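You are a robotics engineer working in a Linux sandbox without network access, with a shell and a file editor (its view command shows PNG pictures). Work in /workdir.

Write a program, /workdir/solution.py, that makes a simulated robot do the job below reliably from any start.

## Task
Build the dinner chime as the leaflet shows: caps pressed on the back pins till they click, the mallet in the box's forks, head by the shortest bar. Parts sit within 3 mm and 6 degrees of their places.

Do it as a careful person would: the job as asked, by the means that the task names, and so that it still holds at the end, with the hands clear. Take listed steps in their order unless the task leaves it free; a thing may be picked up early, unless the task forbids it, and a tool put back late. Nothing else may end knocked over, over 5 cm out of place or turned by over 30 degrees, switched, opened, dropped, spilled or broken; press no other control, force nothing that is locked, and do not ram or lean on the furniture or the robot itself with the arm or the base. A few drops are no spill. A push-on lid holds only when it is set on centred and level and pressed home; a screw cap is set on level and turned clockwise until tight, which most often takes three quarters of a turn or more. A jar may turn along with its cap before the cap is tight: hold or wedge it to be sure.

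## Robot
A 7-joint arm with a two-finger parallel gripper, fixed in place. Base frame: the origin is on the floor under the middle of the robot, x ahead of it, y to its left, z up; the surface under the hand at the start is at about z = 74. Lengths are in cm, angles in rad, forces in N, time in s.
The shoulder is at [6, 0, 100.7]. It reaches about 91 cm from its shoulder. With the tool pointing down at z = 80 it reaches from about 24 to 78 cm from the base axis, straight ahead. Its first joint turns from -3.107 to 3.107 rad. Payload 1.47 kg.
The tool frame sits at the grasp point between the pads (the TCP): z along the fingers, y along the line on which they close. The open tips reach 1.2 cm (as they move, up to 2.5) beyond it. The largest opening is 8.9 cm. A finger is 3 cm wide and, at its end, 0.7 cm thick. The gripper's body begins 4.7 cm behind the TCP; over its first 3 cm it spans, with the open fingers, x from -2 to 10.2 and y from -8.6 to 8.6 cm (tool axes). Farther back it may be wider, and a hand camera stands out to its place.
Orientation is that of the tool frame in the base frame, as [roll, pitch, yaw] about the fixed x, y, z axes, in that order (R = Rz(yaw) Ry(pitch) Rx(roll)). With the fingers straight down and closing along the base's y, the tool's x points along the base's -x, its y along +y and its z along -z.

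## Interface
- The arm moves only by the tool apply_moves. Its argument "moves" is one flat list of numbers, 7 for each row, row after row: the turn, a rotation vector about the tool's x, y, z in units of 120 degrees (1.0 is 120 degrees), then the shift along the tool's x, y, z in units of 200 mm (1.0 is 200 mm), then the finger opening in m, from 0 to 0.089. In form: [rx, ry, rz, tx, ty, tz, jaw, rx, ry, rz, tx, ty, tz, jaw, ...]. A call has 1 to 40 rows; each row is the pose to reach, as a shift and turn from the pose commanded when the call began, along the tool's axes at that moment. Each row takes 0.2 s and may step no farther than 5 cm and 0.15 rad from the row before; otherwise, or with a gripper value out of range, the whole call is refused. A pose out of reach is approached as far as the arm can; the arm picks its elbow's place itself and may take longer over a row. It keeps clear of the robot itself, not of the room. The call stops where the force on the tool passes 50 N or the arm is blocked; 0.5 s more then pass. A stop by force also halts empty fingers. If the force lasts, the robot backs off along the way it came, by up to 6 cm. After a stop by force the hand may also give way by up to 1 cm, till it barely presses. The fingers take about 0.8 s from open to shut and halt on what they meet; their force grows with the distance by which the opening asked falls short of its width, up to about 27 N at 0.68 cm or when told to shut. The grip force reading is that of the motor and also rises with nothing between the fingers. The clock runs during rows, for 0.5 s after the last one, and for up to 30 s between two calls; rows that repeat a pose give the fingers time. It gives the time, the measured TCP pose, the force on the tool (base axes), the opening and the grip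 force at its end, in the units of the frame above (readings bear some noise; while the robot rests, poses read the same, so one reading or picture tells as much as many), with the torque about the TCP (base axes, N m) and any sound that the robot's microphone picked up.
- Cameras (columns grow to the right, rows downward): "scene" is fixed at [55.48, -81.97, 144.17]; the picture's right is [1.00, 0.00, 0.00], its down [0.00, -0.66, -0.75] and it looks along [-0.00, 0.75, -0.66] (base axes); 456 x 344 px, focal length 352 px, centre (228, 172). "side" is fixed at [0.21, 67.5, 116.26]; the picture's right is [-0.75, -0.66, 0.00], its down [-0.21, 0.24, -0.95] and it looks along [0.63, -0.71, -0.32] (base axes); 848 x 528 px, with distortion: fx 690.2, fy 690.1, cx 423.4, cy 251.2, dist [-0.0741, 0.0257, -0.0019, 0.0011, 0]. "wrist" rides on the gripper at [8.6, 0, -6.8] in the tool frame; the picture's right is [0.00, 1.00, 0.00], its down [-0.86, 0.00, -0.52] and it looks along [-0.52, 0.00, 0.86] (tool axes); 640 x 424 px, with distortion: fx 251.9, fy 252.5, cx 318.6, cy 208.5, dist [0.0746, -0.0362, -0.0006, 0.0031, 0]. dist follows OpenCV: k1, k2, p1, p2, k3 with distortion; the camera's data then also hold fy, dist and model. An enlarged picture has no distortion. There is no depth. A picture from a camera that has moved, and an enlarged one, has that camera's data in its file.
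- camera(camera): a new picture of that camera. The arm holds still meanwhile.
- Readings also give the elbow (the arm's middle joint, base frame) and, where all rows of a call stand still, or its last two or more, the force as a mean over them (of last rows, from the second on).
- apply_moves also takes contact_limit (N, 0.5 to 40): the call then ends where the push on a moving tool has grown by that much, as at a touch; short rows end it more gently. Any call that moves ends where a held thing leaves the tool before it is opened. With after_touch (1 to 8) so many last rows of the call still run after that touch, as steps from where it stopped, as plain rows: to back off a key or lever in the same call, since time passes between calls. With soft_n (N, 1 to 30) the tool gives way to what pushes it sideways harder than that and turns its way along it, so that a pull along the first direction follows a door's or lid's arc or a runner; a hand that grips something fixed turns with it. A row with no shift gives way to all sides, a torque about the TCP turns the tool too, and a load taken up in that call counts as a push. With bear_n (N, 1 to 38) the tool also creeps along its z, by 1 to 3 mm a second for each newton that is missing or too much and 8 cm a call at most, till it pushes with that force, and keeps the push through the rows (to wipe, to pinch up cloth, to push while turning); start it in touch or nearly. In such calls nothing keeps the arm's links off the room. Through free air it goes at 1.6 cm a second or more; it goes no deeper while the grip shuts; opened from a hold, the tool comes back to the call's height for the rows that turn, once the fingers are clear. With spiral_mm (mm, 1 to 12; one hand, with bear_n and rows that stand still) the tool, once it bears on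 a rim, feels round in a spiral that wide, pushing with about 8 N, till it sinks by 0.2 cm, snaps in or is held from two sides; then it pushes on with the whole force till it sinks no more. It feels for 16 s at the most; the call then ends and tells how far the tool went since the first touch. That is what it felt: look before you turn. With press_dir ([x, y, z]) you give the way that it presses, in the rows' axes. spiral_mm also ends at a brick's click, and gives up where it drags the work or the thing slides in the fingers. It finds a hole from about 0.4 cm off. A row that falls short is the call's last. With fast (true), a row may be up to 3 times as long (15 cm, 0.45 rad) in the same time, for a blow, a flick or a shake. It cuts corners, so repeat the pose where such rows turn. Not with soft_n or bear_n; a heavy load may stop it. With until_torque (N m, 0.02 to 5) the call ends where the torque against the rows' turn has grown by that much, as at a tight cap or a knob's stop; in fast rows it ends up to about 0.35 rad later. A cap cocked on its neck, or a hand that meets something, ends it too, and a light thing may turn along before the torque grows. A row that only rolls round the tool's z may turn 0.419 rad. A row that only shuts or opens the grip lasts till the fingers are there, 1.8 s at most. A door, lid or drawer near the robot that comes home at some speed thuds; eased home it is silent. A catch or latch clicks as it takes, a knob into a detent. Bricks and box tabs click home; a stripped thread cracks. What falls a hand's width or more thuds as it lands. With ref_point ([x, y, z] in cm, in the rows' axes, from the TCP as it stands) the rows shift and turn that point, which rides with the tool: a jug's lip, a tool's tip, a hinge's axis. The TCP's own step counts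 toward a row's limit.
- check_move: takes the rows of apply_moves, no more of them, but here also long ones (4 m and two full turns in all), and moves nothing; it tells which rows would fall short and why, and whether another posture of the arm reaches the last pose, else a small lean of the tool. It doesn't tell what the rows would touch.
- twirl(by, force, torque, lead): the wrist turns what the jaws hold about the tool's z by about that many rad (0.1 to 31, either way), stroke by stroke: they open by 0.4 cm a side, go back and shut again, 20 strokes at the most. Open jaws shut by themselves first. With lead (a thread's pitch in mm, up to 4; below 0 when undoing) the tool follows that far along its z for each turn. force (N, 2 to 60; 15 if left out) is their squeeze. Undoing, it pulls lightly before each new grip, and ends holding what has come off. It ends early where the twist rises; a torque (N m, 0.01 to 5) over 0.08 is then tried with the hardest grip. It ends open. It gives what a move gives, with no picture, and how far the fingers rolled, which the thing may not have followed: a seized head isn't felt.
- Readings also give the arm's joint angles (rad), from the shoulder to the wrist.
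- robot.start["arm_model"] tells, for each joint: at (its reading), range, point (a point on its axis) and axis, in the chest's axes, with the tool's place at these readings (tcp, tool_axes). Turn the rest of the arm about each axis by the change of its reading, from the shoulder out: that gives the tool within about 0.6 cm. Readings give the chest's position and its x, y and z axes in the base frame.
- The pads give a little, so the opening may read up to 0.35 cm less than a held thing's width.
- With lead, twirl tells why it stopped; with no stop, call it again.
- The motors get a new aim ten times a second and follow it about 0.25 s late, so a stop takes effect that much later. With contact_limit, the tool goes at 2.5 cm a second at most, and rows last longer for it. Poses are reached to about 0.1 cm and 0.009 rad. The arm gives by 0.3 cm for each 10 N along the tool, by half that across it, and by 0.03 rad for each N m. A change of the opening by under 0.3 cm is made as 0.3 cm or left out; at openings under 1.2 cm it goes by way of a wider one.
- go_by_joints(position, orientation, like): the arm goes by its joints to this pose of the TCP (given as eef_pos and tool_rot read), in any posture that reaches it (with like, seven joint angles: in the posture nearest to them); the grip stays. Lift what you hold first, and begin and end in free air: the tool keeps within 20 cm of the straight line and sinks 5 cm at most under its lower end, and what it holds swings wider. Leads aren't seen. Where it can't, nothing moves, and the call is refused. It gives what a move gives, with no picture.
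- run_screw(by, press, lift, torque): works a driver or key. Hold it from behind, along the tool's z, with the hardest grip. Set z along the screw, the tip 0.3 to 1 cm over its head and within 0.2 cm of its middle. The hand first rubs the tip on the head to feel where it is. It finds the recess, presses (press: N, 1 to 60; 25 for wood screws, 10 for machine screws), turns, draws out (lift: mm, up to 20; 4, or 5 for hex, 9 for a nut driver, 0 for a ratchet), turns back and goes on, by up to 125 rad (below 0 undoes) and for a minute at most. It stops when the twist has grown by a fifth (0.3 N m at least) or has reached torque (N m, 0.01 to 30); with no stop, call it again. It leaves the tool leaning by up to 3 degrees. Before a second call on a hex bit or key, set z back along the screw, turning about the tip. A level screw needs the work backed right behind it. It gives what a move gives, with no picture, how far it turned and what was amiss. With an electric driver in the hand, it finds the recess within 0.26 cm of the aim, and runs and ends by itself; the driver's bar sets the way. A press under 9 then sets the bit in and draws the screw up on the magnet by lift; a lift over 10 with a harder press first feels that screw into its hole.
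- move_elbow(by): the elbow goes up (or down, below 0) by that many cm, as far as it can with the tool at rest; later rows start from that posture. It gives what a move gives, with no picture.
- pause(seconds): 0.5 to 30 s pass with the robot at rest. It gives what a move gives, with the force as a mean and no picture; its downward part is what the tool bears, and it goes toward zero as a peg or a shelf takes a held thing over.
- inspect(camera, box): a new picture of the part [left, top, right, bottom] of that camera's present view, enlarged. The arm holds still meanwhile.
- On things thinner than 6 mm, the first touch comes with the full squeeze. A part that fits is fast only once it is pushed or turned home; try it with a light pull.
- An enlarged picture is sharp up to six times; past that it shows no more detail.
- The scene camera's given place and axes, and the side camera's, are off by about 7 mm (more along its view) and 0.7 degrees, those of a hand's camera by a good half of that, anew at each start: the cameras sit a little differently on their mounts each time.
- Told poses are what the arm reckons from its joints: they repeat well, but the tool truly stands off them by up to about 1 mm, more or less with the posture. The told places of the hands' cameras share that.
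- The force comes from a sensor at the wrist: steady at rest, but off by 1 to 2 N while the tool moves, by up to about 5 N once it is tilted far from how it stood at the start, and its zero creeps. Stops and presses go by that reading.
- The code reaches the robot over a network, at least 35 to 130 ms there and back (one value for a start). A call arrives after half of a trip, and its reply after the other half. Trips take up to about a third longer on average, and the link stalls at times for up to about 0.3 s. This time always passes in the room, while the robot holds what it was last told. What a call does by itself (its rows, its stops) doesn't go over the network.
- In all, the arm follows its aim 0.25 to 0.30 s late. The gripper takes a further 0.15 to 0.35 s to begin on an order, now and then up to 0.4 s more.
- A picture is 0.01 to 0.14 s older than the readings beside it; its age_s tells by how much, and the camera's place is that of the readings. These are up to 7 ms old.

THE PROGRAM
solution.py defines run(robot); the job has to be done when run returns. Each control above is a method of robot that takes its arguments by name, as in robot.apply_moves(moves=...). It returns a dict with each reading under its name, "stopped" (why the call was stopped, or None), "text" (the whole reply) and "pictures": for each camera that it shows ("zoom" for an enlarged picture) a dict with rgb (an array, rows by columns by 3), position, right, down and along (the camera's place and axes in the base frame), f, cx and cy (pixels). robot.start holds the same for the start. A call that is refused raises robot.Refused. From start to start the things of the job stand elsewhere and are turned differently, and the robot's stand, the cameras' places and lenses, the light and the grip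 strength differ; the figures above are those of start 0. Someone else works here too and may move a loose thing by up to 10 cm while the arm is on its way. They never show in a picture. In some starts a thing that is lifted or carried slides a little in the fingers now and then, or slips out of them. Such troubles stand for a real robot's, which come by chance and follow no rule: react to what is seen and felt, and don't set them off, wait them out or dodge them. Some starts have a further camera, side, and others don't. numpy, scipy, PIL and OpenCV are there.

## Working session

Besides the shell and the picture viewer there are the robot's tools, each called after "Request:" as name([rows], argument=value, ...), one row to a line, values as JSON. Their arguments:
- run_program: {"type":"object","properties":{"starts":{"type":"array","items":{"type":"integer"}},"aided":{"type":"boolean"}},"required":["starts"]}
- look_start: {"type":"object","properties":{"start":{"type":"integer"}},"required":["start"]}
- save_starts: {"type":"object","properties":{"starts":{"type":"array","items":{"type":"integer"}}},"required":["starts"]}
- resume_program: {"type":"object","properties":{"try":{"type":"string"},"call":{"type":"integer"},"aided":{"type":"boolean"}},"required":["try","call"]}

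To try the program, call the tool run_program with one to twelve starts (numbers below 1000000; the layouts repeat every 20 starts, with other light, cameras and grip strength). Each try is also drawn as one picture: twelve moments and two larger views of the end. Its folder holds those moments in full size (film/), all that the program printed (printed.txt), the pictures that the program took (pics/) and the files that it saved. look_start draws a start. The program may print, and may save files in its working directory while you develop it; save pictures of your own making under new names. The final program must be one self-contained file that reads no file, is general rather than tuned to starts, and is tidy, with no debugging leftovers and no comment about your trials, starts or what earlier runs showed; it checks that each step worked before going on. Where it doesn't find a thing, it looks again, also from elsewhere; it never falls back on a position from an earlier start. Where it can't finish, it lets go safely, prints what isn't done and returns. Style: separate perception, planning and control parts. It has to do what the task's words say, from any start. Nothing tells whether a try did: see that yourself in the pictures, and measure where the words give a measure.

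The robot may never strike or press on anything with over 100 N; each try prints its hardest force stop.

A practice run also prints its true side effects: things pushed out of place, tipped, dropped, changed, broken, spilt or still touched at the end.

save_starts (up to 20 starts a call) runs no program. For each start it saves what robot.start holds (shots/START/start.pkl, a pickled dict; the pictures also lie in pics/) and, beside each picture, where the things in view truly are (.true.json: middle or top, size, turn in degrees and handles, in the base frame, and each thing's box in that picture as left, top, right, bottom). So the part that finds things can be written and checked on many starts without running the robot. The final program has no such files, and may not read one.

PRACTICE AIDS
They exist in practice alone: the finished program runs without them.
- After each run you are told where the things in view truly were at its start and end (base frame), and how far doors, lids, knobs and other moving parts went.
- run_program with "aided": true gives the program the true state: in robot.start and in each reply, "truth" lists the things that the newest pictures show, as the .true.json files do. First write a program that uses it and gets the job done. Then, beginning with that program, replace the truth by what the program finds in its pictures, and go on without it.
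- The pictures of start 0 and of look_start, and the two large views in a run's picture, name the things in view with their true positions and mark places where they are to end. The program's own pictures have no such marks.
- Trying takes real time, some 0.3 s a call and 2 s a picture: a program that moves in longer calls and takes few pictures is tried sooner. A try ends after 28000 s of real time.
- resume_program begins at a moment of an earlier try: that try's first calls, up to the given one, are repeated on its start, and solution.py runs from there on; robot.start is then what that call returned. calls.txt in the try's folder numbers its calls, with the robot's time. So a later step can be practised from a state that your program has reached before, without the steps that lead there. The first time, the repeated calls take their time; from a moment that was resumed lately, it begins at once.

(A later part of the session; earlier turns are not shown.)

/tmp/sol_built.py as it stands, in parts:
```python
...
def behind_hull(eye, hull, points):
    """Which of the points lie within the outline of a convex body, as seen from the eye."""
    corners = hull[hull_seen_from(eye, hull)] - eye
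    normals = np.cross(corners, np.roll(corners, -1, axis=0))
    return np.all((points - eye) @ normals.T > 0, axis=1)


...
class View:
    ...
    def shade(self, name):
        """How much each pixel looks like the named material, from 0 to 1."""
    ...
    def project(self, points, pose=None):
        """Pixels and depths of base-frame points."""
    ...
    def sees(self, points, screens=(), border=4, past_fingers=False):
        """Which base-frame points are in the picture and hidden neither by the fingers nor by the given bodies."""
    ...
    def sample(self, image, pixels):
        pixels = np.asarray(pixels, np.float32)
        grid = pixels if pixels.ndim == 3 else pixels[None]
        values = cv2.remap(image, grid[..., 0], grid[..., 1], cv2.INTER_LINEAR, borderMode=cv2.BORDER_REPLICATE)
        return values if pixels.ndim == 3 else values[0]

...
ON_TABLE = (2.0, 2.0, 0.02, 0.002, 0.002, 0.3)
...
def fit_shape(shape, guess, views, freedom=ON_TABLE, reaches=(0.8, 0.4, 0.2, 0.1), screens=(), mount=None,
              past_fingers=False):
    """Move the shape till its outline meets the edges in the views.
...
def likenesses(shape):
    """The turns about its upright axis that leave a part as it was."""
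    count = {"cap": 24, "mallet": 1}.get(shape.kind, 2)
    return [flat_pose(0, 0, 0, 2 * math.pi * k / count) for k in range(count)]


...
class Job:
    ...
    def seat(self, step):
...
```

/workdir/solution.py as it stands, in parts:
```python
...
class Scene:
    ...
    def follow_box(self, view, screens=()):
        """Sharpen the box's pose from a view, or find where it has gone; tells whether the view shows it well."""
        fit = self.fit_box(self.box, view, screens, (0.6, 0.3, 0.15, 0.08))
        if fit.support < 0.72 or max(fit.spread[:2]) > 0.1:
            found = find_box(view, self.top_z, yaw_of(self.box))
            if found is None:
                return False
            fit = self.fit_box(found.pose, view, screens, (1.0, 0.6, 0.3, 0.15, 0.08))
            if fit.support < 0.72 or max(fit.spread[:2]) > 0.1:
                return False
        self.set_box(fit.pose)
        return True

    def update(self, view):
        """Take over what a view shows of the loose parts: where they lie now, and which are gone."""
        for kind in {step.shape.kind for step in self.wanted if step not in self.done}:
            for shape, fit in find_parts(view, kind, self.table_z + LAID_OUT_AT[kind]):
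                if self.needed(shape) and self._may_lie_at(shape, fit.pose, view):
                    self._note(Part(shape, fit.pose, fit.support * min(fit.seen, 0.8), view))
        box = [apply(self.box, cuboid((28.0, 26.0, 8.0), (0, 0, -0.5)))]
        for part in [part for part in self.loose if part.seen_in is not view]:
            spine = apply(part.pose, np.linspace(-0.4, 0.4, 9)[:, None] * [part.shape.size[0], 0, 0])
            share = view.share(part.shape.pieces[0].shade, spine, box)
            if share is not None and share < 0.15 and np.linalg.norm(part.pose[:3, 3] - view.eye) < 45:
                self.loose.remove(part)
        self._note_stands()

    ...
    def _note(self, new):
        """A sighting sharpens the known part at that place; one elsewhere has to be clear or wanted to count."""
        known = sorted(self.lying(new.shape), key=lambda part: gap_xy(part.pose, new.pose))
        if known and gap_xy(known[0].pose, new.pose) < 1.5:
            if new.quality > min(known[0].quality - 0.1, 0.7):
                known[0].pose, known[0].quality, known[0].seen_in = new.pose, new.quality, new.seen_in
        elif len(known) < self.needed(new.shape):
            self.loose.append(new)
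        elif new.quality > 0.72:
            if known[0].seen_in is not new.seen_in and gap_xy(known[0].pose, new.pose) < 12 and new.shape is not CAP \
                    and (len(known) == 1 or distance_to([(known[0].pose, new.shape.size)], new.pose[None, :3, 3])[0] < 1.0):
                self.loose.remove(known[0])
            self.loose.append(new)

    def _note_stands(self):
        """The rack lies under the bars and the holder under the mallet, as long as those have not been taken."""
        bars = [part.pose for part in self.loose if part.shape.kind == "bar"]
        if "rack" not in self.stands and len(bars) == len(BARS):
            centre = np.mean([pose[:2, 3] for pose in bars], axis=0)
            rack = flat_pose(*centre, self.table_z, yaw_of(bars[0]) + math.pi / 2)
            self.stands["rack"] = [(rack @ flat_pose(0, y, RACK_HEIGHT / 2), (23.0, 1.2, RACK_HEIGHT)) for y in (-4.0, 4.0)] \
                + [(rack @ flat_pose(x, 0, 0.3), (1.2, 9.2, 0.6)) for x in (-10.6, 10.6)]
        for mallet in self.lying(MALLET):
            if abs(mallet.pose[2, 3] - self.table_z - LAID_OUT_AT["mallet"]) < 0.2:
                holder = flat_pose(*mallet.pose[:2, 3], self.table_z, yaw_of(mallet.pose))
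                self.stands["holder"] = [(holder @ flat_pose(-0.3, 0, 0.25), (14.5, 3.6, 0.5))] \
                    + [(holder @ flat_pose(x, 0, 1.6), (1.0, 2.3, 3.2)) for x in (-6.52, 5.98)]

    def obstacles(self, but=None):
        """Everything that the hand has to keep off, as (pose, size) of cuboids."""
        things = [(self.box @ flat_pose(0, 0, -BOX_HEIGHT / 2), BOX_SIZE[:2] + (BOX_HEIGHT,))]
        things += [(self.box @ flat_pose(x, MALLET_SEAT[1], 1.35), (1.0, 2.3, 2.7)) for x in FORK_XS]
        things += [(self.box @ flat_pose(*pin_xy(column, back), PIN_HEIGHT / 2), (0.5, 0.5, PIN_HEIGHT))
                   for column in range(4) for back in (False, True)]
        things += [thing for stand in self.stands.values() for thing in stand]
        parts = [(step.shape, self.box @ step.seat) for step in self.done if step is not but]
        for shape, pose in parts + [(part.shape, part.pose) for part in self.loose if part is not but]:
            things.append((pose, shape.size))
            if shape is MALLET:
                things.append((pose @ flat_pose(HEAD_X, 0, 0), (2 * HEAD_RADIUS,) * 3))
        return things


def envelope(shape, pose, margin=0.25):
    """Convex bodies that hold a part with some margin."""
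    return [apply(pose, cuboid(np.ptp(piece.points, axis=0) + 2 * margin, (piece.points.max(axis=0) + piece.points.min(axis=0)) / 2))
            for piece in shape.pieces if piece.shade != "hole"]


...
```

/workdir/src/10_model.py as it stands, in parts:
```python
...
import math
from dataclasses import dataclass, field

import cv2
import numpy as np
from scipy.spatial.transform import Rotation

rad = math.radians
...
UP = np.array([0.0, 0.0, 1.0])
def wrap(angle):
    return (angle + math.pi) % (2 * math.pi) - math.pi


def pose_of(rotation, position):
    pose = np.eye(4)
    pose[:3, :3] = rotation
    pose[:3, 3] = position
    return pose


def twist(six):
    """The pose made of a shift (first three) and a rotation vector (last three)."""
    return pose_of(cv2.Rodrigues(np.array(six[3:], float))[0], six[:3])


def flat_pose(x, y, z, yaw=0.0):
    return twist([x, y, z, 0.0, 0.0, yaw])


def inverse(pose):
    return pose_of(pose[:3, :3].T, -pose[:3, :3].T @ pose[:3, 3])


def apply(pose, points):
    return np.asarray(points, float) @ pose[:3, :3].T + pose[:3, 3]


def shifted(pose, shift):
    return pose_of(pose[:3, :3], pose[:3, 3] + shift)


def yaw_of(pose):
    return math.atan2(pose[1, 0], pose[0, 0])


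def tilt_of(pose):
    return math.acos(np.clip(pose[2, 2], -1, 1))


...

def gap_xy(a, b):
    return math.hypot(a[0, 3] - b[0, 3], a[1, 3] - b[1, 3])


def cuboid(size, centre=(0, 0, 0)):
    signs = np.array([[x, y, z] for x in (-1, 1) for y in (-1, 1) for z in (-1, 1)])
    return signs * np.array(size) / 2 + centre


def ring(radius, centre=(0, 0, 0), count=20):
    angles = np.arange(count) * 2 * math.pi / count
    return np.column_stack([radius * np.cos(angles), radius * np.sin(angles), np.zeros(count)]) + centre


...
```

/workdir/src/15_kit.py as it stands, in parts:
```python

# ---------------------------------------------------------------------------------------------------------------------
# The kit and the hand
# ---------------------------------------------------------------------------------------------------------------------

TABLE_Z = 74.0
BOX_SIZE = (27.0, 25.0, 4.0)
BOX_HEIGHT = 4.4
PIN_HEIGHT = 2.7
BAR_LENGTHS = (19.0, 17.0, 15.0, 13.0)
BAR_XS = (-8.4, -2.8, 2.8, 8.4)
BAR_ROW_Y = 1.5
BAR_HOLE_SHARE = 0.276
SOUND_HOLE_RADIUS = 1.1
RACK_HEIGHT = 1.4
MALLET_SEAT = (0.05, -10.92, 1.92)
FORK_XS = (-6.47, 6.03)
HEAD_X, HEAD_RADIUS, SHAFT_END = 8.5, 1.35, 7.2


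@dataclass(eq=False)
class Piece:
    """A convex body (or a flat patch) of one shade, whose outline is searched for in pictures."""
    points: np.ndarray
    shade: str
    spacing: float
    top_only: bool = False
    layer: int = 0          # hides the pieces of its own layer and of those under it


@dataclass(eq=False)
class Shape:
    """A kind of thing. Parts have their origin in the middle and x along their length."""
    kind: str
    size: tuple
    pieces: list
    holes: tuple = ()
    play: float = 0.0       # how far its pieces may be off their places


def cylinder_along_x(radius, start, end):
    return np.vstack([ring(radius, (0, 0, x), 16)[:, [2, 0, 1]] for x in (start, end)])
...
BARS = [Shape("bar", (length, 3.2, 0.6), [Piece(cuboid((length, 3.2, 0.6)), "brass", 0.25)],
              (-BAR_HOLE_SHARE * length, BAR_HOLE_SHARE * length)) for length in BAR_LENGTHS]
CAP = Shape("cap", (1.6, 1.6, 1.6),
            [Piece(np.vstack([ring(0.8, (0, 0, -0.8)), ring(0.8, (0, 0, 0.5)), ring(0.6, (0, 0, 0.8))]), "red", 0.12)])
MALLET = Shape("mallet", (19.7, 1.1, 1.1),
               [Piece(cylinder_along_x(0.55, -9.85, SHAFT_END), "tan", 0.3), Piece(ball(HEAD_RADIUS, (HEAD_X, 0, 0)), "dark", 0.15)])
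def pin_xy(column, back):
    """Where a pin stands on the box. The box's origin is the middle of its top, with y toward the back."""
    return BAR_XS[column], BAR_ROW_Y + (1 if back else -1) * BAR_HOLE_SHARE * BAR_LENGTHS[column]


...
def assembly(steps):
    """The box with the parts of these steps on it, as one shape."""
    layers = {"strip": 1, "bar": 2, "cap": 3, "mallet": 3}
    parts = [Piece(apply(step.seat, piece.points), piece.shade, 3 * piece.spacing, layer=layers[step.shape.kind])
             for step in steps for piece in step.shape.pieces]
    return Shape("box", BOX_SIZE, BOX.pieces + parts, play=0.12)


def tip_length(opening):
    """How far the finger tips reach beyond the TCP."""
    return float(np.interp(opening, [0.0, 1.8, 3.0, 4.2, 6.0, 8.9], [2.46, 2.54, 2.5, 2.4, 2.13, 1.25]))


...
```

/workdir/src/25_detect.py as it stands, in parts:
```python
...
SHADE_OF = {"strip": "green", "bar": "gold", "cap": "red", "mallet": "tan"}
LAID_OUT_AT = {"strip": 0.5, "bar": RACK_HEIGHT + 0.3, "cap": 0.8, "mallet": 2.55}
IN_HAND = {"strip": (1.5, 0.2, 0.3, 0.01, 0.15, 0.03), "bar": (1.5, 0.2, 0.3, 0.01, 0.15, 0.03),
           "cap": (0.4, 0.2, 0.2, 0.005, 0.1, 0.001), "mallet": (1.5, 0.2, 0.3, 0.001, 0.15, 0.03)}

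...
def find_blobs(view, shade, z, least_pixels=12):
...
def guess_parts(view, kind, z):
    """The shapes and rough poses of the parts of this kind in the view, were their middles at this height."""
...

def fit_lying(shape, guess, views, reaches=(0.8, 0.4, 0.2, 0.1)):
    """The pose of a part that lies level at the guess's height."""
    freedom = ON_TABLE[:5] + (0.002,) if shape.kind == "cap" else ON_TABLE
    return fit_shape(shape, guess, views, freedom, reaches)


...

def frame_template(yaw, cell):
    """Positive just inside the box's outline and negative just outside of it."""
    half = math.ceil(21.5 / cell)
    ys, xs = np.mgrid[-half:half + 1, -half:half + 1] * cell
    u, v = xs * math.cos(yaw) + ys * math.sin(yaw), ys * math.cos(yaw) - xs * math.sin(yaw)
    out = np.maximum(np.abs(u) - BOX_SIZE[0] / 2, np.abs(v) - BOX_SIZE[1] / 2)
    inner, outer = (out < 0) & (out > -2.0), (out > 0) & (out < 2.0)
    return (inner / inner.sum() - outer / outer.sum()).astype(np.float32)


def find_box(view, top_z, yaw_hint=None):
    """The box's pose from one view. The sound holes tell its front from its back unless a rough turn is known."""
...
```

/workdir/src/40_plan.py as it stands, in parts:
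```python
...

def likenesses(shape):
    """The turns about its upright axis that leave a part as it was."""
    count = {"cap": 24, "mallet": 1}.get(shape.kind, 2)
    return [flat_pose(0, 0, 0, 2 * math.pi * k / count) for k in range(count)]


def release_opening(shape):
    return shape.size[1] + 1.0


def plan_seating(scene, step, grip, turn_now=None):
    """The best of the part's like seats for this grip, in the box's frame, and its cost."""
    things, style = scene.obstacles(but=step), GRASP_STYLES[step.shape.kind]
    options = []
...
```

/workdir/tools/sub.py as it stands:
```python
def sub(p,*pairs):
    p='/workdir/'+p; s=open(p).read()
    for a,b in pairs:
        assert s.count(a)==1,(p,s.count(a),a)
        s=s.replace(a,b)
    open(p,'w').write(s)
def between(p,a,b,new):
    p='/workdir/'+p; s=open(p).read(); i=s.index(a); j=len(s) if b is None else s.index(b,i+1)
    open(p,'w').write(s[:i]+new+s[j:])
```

```bash
cd /workdir; cp -r src /tmp/src_v1; PYTHONPATH=tools python - <<'E'
from sub import sub, between
sub('src/10_model.py',
 ("from dataclasses import dataclass, field\n","from dataclasses import dataclass, field, replace\n"),
 ("import numpy as np\nfrom scipy.spatial","import numpy as np\nfrom scipy import ndimage\nfrom scipy.spatial"),
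 ("def gap_xy(a, b):","def unit(vector):\n    return vector / max(np.linalg.norm(vector), 1e-9)\n\n\ndef gap_xy(a, b):"))
sub('src/15_kit.py',
 ("MALLET_SEAT = (0.05, -10.92, 1.92)","MALLET_SEAT = (0.03, -10.92, 1.92)"),
 ("def tip_length(opening):",'''def likenesses(shape):
    """The turns about its upright axis that leave a part as it was."""
    count = {"cap": 24, "mallet": 1}.get(shape.kind, 2)
    return [flat_pose(0, 0, 0, 2 * math.pi * k / count) for k in range(count)]


def envelope(shape, pose, margin=0.25):
    """Convex bodies that hold a part with some margin."""
    bounds = [(piece.points.min(axis=0), piece.points.max(axis=0)) for piece in shape.pieces]
    return [apply(pose, cuboid(high - low + 2 * margin, (high + low) / 2)) for low, high in bounds]


def tip_length(opening):'''))
between('src/30_scene.py','\n\ndef envelope(',None,'\n')
between('src/25_detect.py','def fit_lying(','def frame_template(','''def fit_resting(shape, guess, view, reaches=(0.8, 0.4, 0.2, 0.1), screens=()):
    """The pose of a part that rests at the guess's height and tilt."""
    attitude = pose_of(guess[:3, :3], 0.0)
    tilted = replace(shape, pieces=[replace(piece, points=apply(attitude, piece.points)) for piece in shape.pieces])
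    spins = shape is CAP and abs(guess[2, 2]) > 0.9
    fit = fit_shape(tilted, flat_pose(*guess[:3, 3]), [view], ON_TABLE[:5] + (0.002,) if spins else ON_TABLE, reaches, screens)
    return replace(fit, pose=fit.pose @ attitude)


def find_parts(view, kind, z):
    fits = [(shape, fit_resting(shape, guess, view)) for shape, guess in guess_parts(view, kind, z)]
    return [(shape, fit) for shape, fit in fits if fit.support > 0.65 and fit.seen > 0.5]


def bore_agreement(view, pose):
    """1 if the cap's end that faces the camera looks as the pose says (only its foot has a bore), -1 if not, else 0."""
    facing = pose[:3, 2] @ unit(view.eye - pose[:3, 3])
    middle, rim = (apply(pose, ring(radius, (0, 0, math.copysign(0.8, facing)), 12)) for radius in (0.12, 0.48))
    if abs(facing) < 0.3 or not view.sees(middle).all():
        return 0
    light = [np.median(view.sample(view.light, view.project(points)[0])) for points in (middle, rim)]
    return 1 if (light[0] < 0.6 * light[1]) == (facing < 0) else -1


def fit_in_hand(shape, grip, view):
    """The pose of the held part. It is taken to be as high and as level as before unless the view says otherwise."""
    guess, between = view.tool @ grip, shape is CAP
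    fine = (0.5, 0.3, 0.15, 0.08, 0.04)
    kept = fit_shape(shape, guess, [view], np.multiply(IN_HAND[shape.kind], (1, 1, 0.02, 0.2, 0.01, 1)), fine, past_fingers=between)
    free = fit_shape(shape, kept.pose, [view], IN_HAND[shape.kind], fine, past_fingers=between)

    def merit(fit):
        return fit.support * min(fit.seen / 0.5, 1.0) - 0.3 * fit.error - min(fit.spread[0], 0.2)

    if merit(free) < (0.5 if between else 0.75):
        if between:
            starts = [guess @ flat_pose(0, 0, -slide) for slide in (0.3, 0.6)]
        else:
            pad = apply(inverse(grip), UP * 1.5)
            starts = [guess @ twist([*pad, 0, tip, 0]) @ twist([slide - pad[0], -pad[1], -pad[2], 0, 0, 0])
                      for slide in (-2.0, -1.0, 0.0, 1.0, 2.0) for tip in (-0.3, -0.15, 0.0, 0.15, 0.3)]
        fits = [fit_shape(shape, start, [view], IN_HAND[shape.kind], (0.7, 0.3, 0.1, 0.04), past_fingers=between) for start in starts]
        free = max([free] + fits, key=merit)
    return free if merit(free) > merit(kept) + (0.15 if between else 0.06) else kept


''')
sub('src/25_detect.py',('"cap": (0.4, 0.2, 0.2, 0.005, 0.1, 0.001)','"cap": (0.4, 0.2, 0.2, 0.005, 0.005, 0.001)'))
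open('/workdir/src/27_stray.py','w').write('''

# ---------------------------------------------------------------------------------------------------------------------
# Perception: parts that have strayed and may lie anyhow
# ---------------------------------------------------------------------------------------------------------------------

def carve_lumps(views, shape, centre, radius, table_z, screens):
    """Clouds of points round a centre that have the part's shade from all sides, the likeliest first."""
    cell = 0.35
    across = np.arange(-radius, radius, cell)
    grid = np.stack(np.meshgrid(centre[0] + across, centre[1] + across, table_z + np.arange(0.2, 9.0, cell), indexing="ij"), axis=-1)
    points = grid.reshape(-1, 3)
    alike = np.array([view.sample(view.shade(SHADE_OF[shape.kind]), view.project(points)[0].reshape(len(across), -1, 2)).ravel() > 0.5
                      for view in views])
    some = np.flatnonzero(alike.sum(axis=0) >= 2)
    seen = np.array([view.sees(points[some], screens, border=0) for view in views])
    votes, against = (seen & alike[:, some]).sum(axis=0), (seen & ~alike[:, some]).sum(axis=0)
    score = np.zeros(len(points))
    score[some] = np.where(votes >= 2, votes - 0.5 * against, 0.0)
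    labels, count = ndimage.label(score.reshape(grid.shape[:3]) > 0, np.ones((3, 3, 3)))
    lumps = []
    for label in range(1, count + 1):
        members = np.flatnonzero(labels.ravel() == label)
        levels = [level for level in (3.0, 2.0, 1.5) if (score[members] >= level).sum() * cell ** 3 > 0.12 * np.prod(shape.size)]
        if levels:
            cloud = points[members[score[members] >= levels[0]]]
            lumps.append((np.linalg.norm(cloud.mean(axis=0)[:2] - centre[:2]) - 20.0 * levels[0], cloud))
    return [cloud for _, cloud in sorted(lumps, key=lambda lump: lump[0])]


def attitudes_for(shape, cloud):
    """The ways in which a part might fill a cloud of points."""
    centre = cloud.mean(axis=0)
    if shape is CAP:
        lying = [flat_pose(*centre, rad(yaw)) @ twist([0, 0, 0, 0, math.pi / 2, 0]) for yaw in range(0, 360, 30)]
        return [flat_pose(*centre), flat_pose(*centre) @ twist([0, 0, 0, math.pi, 0, 0])] + lying
    axis = np.linalg.svd(cloud - centre, full_matrices=False)[2][0]
    along = (cloud - centre) @ axis
    centre = centre + axis * (along.min() + along.max()) / 2
    poses = []
    for x in (axis, -axis) if shape is MALLET else (axis,):
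        y = unit(np.cross(UP, x))
        level = pose_of(np.column_stack([x, y, np.cross(x, y)]), centre)
        rolls = {"strip": (0, 45, 90, 135), "bar": (0, 30, 90, -30), "mallet": (0,)}[shape.kind]
        poses += [level @ twist([slide, 0, 0, rad(roll), 0, 0]) for roll in rolls for slide in (-1.5, 0.0, 1.5)]
    return poses


def settled(shape, pose, table_z):
    """The fitted pose, right side up as far as the part's symmetry goes, and level if it is nearly so."""
    if shape is MALLET:
        y = unit(np.cross(UP, pose[:3, 0]))
        return pose_of(np.column_stack([pose[:3, 0], y, np.cross(pose[:3, 0], y)]), pose[:3, 3])
    if shape is CAP:
        tilt = min((0.0, math.pi / 2, math.pi), key=lambda rest: abs(tilt_of(pose) - rest))
        if abs(tilt_of(pose) - tilt) > rad(12):
            return pose
        pose = flat_pose(*pose[:3, 3], math.atan2(pose[1, 2], pose[0, 2])) @ twist([0, 0, 0, 0, tilt, 0])
    else:
        pose = pose if pose[2, 2] >= 0 else pose @ twist([0, 0, 0, math.pi, 0, 0])
        if abs(pose[2, 0]) > rad(1.5) or abs(pose[2, 1]) > rad(8):
            return pose
        pose = flat_pose(*pose[:3, 3], yaw_of(pose))
    over_table = pose[2, 3] - table_z - shape.size[2] / 2
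    return shifted(pose, -UP * over_table) if over_table < 0.3 else pose


def fit_anyhow(shape, cloud, views, screens):
    """The best fit of a part to the place of a cloud of points, in any attitude."""
    if shape is CAP:
        freedom, reaches = (0.6, 0.6, 0.6, 0.3, 0.3, 0.001), (0.6, 0.3, 0.15, 0.08, 0.04)
    else:
        freedom, reaches = (2.0, 0.6, 0.6, 0.001 if shape is MALLET else 0.2, 0.05, 0.05), (1.2, 0.6, 0.3, 0.15, 0.1)
    fits = [fit_shape(replace(shape, play=0.04), guess, views, freedom, reaches, screens) for guess in attitudes_for(shape, cloud)]

    def merit(fit):
        bore = sum(bore_agreement(view, fit.pose) for view in views) if shape is CAP else 0
        return fit.support * min(fit.seen / 0.5, 1.0) - 0.05 * fit.error + 0.05 * bore

    return max(fits, key=merit)
''')
E
cat > src/30_scene.py <<'E'


# ---------------------------------------------------------------------------------------------------------------------
# Perception: what is known of the table
# ---------------------------------------------------------------------------------------------------------------------

@dataclass(eq=False)
class Part:
    shape: Shape
    pose: np.ndarray
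    quality: float = 0.0
    seen_in: View = None
    strayed: bool = False   # it does not lie as the kit is laid out


@dataclass
class Scene:
    """The box, the parts still lying about, the places that others were taken from, and the steps done."""
    wanted: list
    table_z: float = TABLE_Z
    box: np.ndarray = None
    loose: list = field(default_factory=list)
    taken: list = field(default_factory=list)
    done: list = field(default_factory=list)
    stands: dict = field(default_factory=dict)

    @property
    def top_z(self):
        return self.table_z + BOX_HEIGHT

    def level(self, box):
        return flat_pose(*box[:2, 3], self.top_z, yaw_of(box))

    def lying(self, shape):
        return [part for part in self.loose if part.shape is shape]

    def needed(self, shape):
        return sum(step.shape is shape and step not in self.done for step in self.wanted)

    def placed(self, but=None):
        """The shape and pose of each part whose place is known."""
        return [(step.shape, self.box @ step.seat) for step in self.done if step is not but] \
            + [(part.shape, part.pose) for part in self.loose if part is not but]

    def screens_of(self, kind):
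        return [hull for shape, pose in self.placed() if shape.kind == kind for hull in envelope(shape, pose, 0.15)]

    def take_up(self, part):
        self.loose.remove(part)
        if not part.strayed:
            self.taken.append(part)

    # The box

    def fork_screens(self, box):
        return [apply(box, cuboid((1.3, 2.6, 2.8), (x, MALLET_SEAT[1], 1.4))) for x in FORK_XS]

    def fit_box(self, guess, view, screens, reaches):
        """Its height is left a little free, since the arm's own reckoning varies that much with its posture."""
        fit = fit_shape(assembly(self.done), self.level(guess), [view], (0.5, 0.5, 0.1, 0.001, 0.001, 0.03), reaches,
                        self.fork_screens(guess) + list(screens))
        return fit if fit.support > 0.72 and max(fit.spread[:2]) < 0.1 and abs(fit.pose[2, 3] - self.top_z) < 0.35 else None

    def follow_box(self, view, screens=()):
        """Sharpen the box's pose from a view, or find where it has gone; tells whether the view shows it well."""
        fit = self.fit_box(self.box, view, screens, (0.6, 0.3, 0.15, 0.08))
        if fit is None:
            found = find_box(view, self.top_z, yaw_of(self.box))
            fit = found and self.fit_box(found.pose, view, screens, (1.0, 0.6, 0.3, 0.15, 0.08))
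        if fit is not None:
            self.box = flat_pose(*fit.pose[:3, 3], yaw_of(fit.pose))
        return fit is not None

    def misfit(self, step, pose):
        """How far a part is from its seat, as a shift in the box's frame and an angle."""
        local = inverse(self.box) @ pose
        axis = 2 if step.shape is CAP else 0
        alike = local[:3, axis] @ step.seat[:3, axis]
        if step.shape.holes:
            alike = min(abs(alike), abs(local[2, 2]))
        return local[:3, 3] - step.seat[:3, 3], math.acos(np.clip(alike, -1, 1))

    def sight_seated(self, step, view):
        """The pose in which the view shows a part on its seat, if it does."""
        layers = ("strip", "bar", "cap")
        above = layers[layers.index(step.shape.kind) + 1:] if step.shape.kind in layers else ()
        screens = self.fork_screens(self.box) + [hull for kind in above for hull in self.screens_of(kind)]
        fit = fit_resting(step.shape, self.box @ step.seat, view, (0.5, 0.3, 0.15, 0.1), screens)
        shift, angle = self.misfit(step, fit.pose)
        near = np.linalg.norm(shift) < (0.9 if step.shape is MALLET else 0.35) and angle < rad(4)
        return fit.pose if near and fit.support > 0.6 and fit.seen > 0.15 else None

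    # The loose parts

    def update(self, view):
        """Take over what a view shows of the loose parts: where they lie now, and which are gone."""
        for kind in dict.fromkeys(step.shape.kind for step in self.wanted if step not in self.done):
            for shape, fit in find_parts(view, kind, self.table_z + LAID_OUT_AT[kind]):
                if self.needed(shape) and self._may_lie_at(shape, fit.pose, view):
                    self._note(Part(shape, fit.pose, fit.support * min(fit.seen, 0.8), view))
        box = [apply(self.box, cuboid((28.0, 26.0, 8.0), (0, 0, -0.5)))]
        for part in [part for part in self.loose if part.seen_in is not view]:
            spine = apply(part.pose, np.linspace(-0.4, 0.4, 9)[:, None] * [part.shape.size[0], 0, 0])
            share = view.share(part.shape.pieces[0].shade, spine, box)
            if share is not None and share < 0.15 and np.linalg.norm(part.pose[:3, 3] - view.eye) < 45:
                self.loose.remove(part)
        self._note_stands()

    def follow(self, part, view):
        """Sharpen a part's pose from a near view; tells whether it is still there and lies as it was thought to."""
        if part.seen_in is not view:
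            fit = fit_resting(replace(part.shape, play=0.04), part.pose, view) if part.shape is not CAP \
                else fit_resting(CAP, part.pose, view, (0.8, 0.4, 0.2, 0.1, 0.05))
            if fit.support > (0.6 if part.strayed else 0.75) and fit.seen > 0.3 and max(fit.spread[:2]) < 0.1:
                part.pose, part.seen_in = fit.pose, view
        return part.seen_in is view

    def unexplained(self, view, shape):
        """The places on the table of patches that have this part's shade and belong to no known part."""
        known = self.screens_of(shape.kind)
        area = shape.size[0] * shape.size[1]
        return [blob.centre for blob in find_blobs(view, SHADE_OF[shape.kind], self.table_z + 1.0)
                if 0.3 * area < blob.area < 4.0 * area and view.sees(blob.centre[None], known)[0]]

    def _may_lie_at(self, shape, pose, view):
        """Parts on the box, the strays and the drawings on the leaflet are not parts as they are laid out."""
        x, y, _ = np.abs(apply(inverse(self.box), pose[:3, 3]))
        hulls = [apply(self.box, cuboid((BOX_SIZE[0] - 3, BOX_SIZE[1] - 3, 3.0), (0, 0, 1.5)))]
        hulls += [hull for part in self.loose if part.strayed and part.shape.kind == shape.kind
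                  for hull in envelope(part.shape, part.pose)]
        if x < BOX_SIZE[0] / 2 and y < BOX_SIZE[1] / 2 or any(behind_hull(view.eye, hull, pose[None, :3, 3])[0] for hull in hulls):
            return False
        return shape is not CAP or (view.share("table", apply(pose, ring(2.2))) or 0) > 0.25

    def _note(self, new):
        """A sighting sharpens the known part at that place; one elsewhere has to be clear or wanted to count."""
        known = sorted(self.lying(new.shape), key=lambda part: gap_xy(part.pose, new.pose))
        if known and gap_xy(known[0].pose, new.pose) < 1.5:
            old = known[0]
            if new.quality > min(old.quality - 0.1, 0.7) and not old.strayed:
                turn = wrap(yaw_of(new.pose) - yaw_of(old.pose))
                turn = 0.0 if new.shape is CAP else turn if new.shape is MALLET else wrap(2 * turn) / 2
                old.pose = flat_pose(*new.pose[:3, 3], yaw_of(old.pose) + turn)
                old.quality, old.seen_in = new.quality, new.seen_in
        elif len(known) < self.needed(new.shape):
            self.loose.append(new)
        elif new.quality > 0.72:
            if known[0].seen_in is not new.seen_in and gap_xy(known[0].pose, new.pose) < 12 and new.shape is not CAP \
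                    and (len(known) == 1 or distance_to([(known[0].pose, new.shape.size)], new.pose[None, :3, 3])[0] < 1.0):
                self.loose.remove(known[0])
            self.loose.append(new)

    def _note_stands(self):
        """The rack lies under the bars and the holder under the mallet, as long as those have not been taken."""
        bars = [part.pose for part in self.loose if part.shape.kind == "bar" and not part.strayed]
        if len(bars) == len(BARS):
            centre = np.mean([pose[:2, 3] for pose in bars], axis=0)
            rack = flat_pose(*centre, self.table_z, yaw_of(bars[0]) + math.pi / 2)
            self.stands["rack"] = [(rack @ flat_pose(0, y, RACK_HEIGHT / 2), (23.0, 1.2, RACK_HEIGHT)) for y in (-4.0, 4.0)] \
                + [(rack @ flat_pose(x, 0, 0.3), (1.2, 9.2, 0.6)) for x in (-10.6, 10.6)]
        for mallet in self.lying(MALLET):
            if not mallet.strayed:
                holder = flat_pose(*mallet.pose[:2, 3], self.table_z, yaw_of(mallet.pose))
                self.stands["holder"] = [(holder @ flat_pose(-0.3, 0, 0.25), (14.5, 3.6, 0.5))] \
                    + [(holder @ flat_pose(x, 0, 1.6), (1.0, 2.3, 3.2)) for x in (-6.52, 5.98)]

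    def obstacles(self, but=None):
        """Everything that the hand has to keep off, as (pose, size) of cuboids."""
        things = [(self.box @ flat_pose(0, 0, -BOX_HEIGHT / 2), BOX_SIZE[:2] + (BOX_HEIGHT,))]
        things += [(self.box @ flat_pose(x, MALLET_SEAT[1], 1.35), (1.0, 2.3, 2.7)) for x in FORK_XS]
        things += [(self.box @ flat_pose(*pin_xy(column, back), PIN_HEIGHT / 2), (0.5, 0.5, PIN_HEIGHT))
                   for column in range(4) for back in (False, True)]
        things += [thing for stand in self.stands.values() for thing in stand]
        for shape, pose in self.placed(but):
            things.append((pose, shape.size))
            if shape is MALLET:
                things.append((pose @ flat_pose(HEAD_X, 0, 0), (2 * HEAD_RADIUS,) * 3))
        return things


def distance_to(things, points):
    nearest = np.full(len(points), 99.0)
    for pose, size in things:
        out = np.abs((points - pose[:3, 3]) @ pose[:3, :3]) - np.array(size) / 2
        nearest = np.minimum(nearest, np.linalg.norm(np.maximum(out, 0), axis=1) + np.minimum(out.max(axis=1), 0))
    return nearest
E
```

```text
(no output)
```

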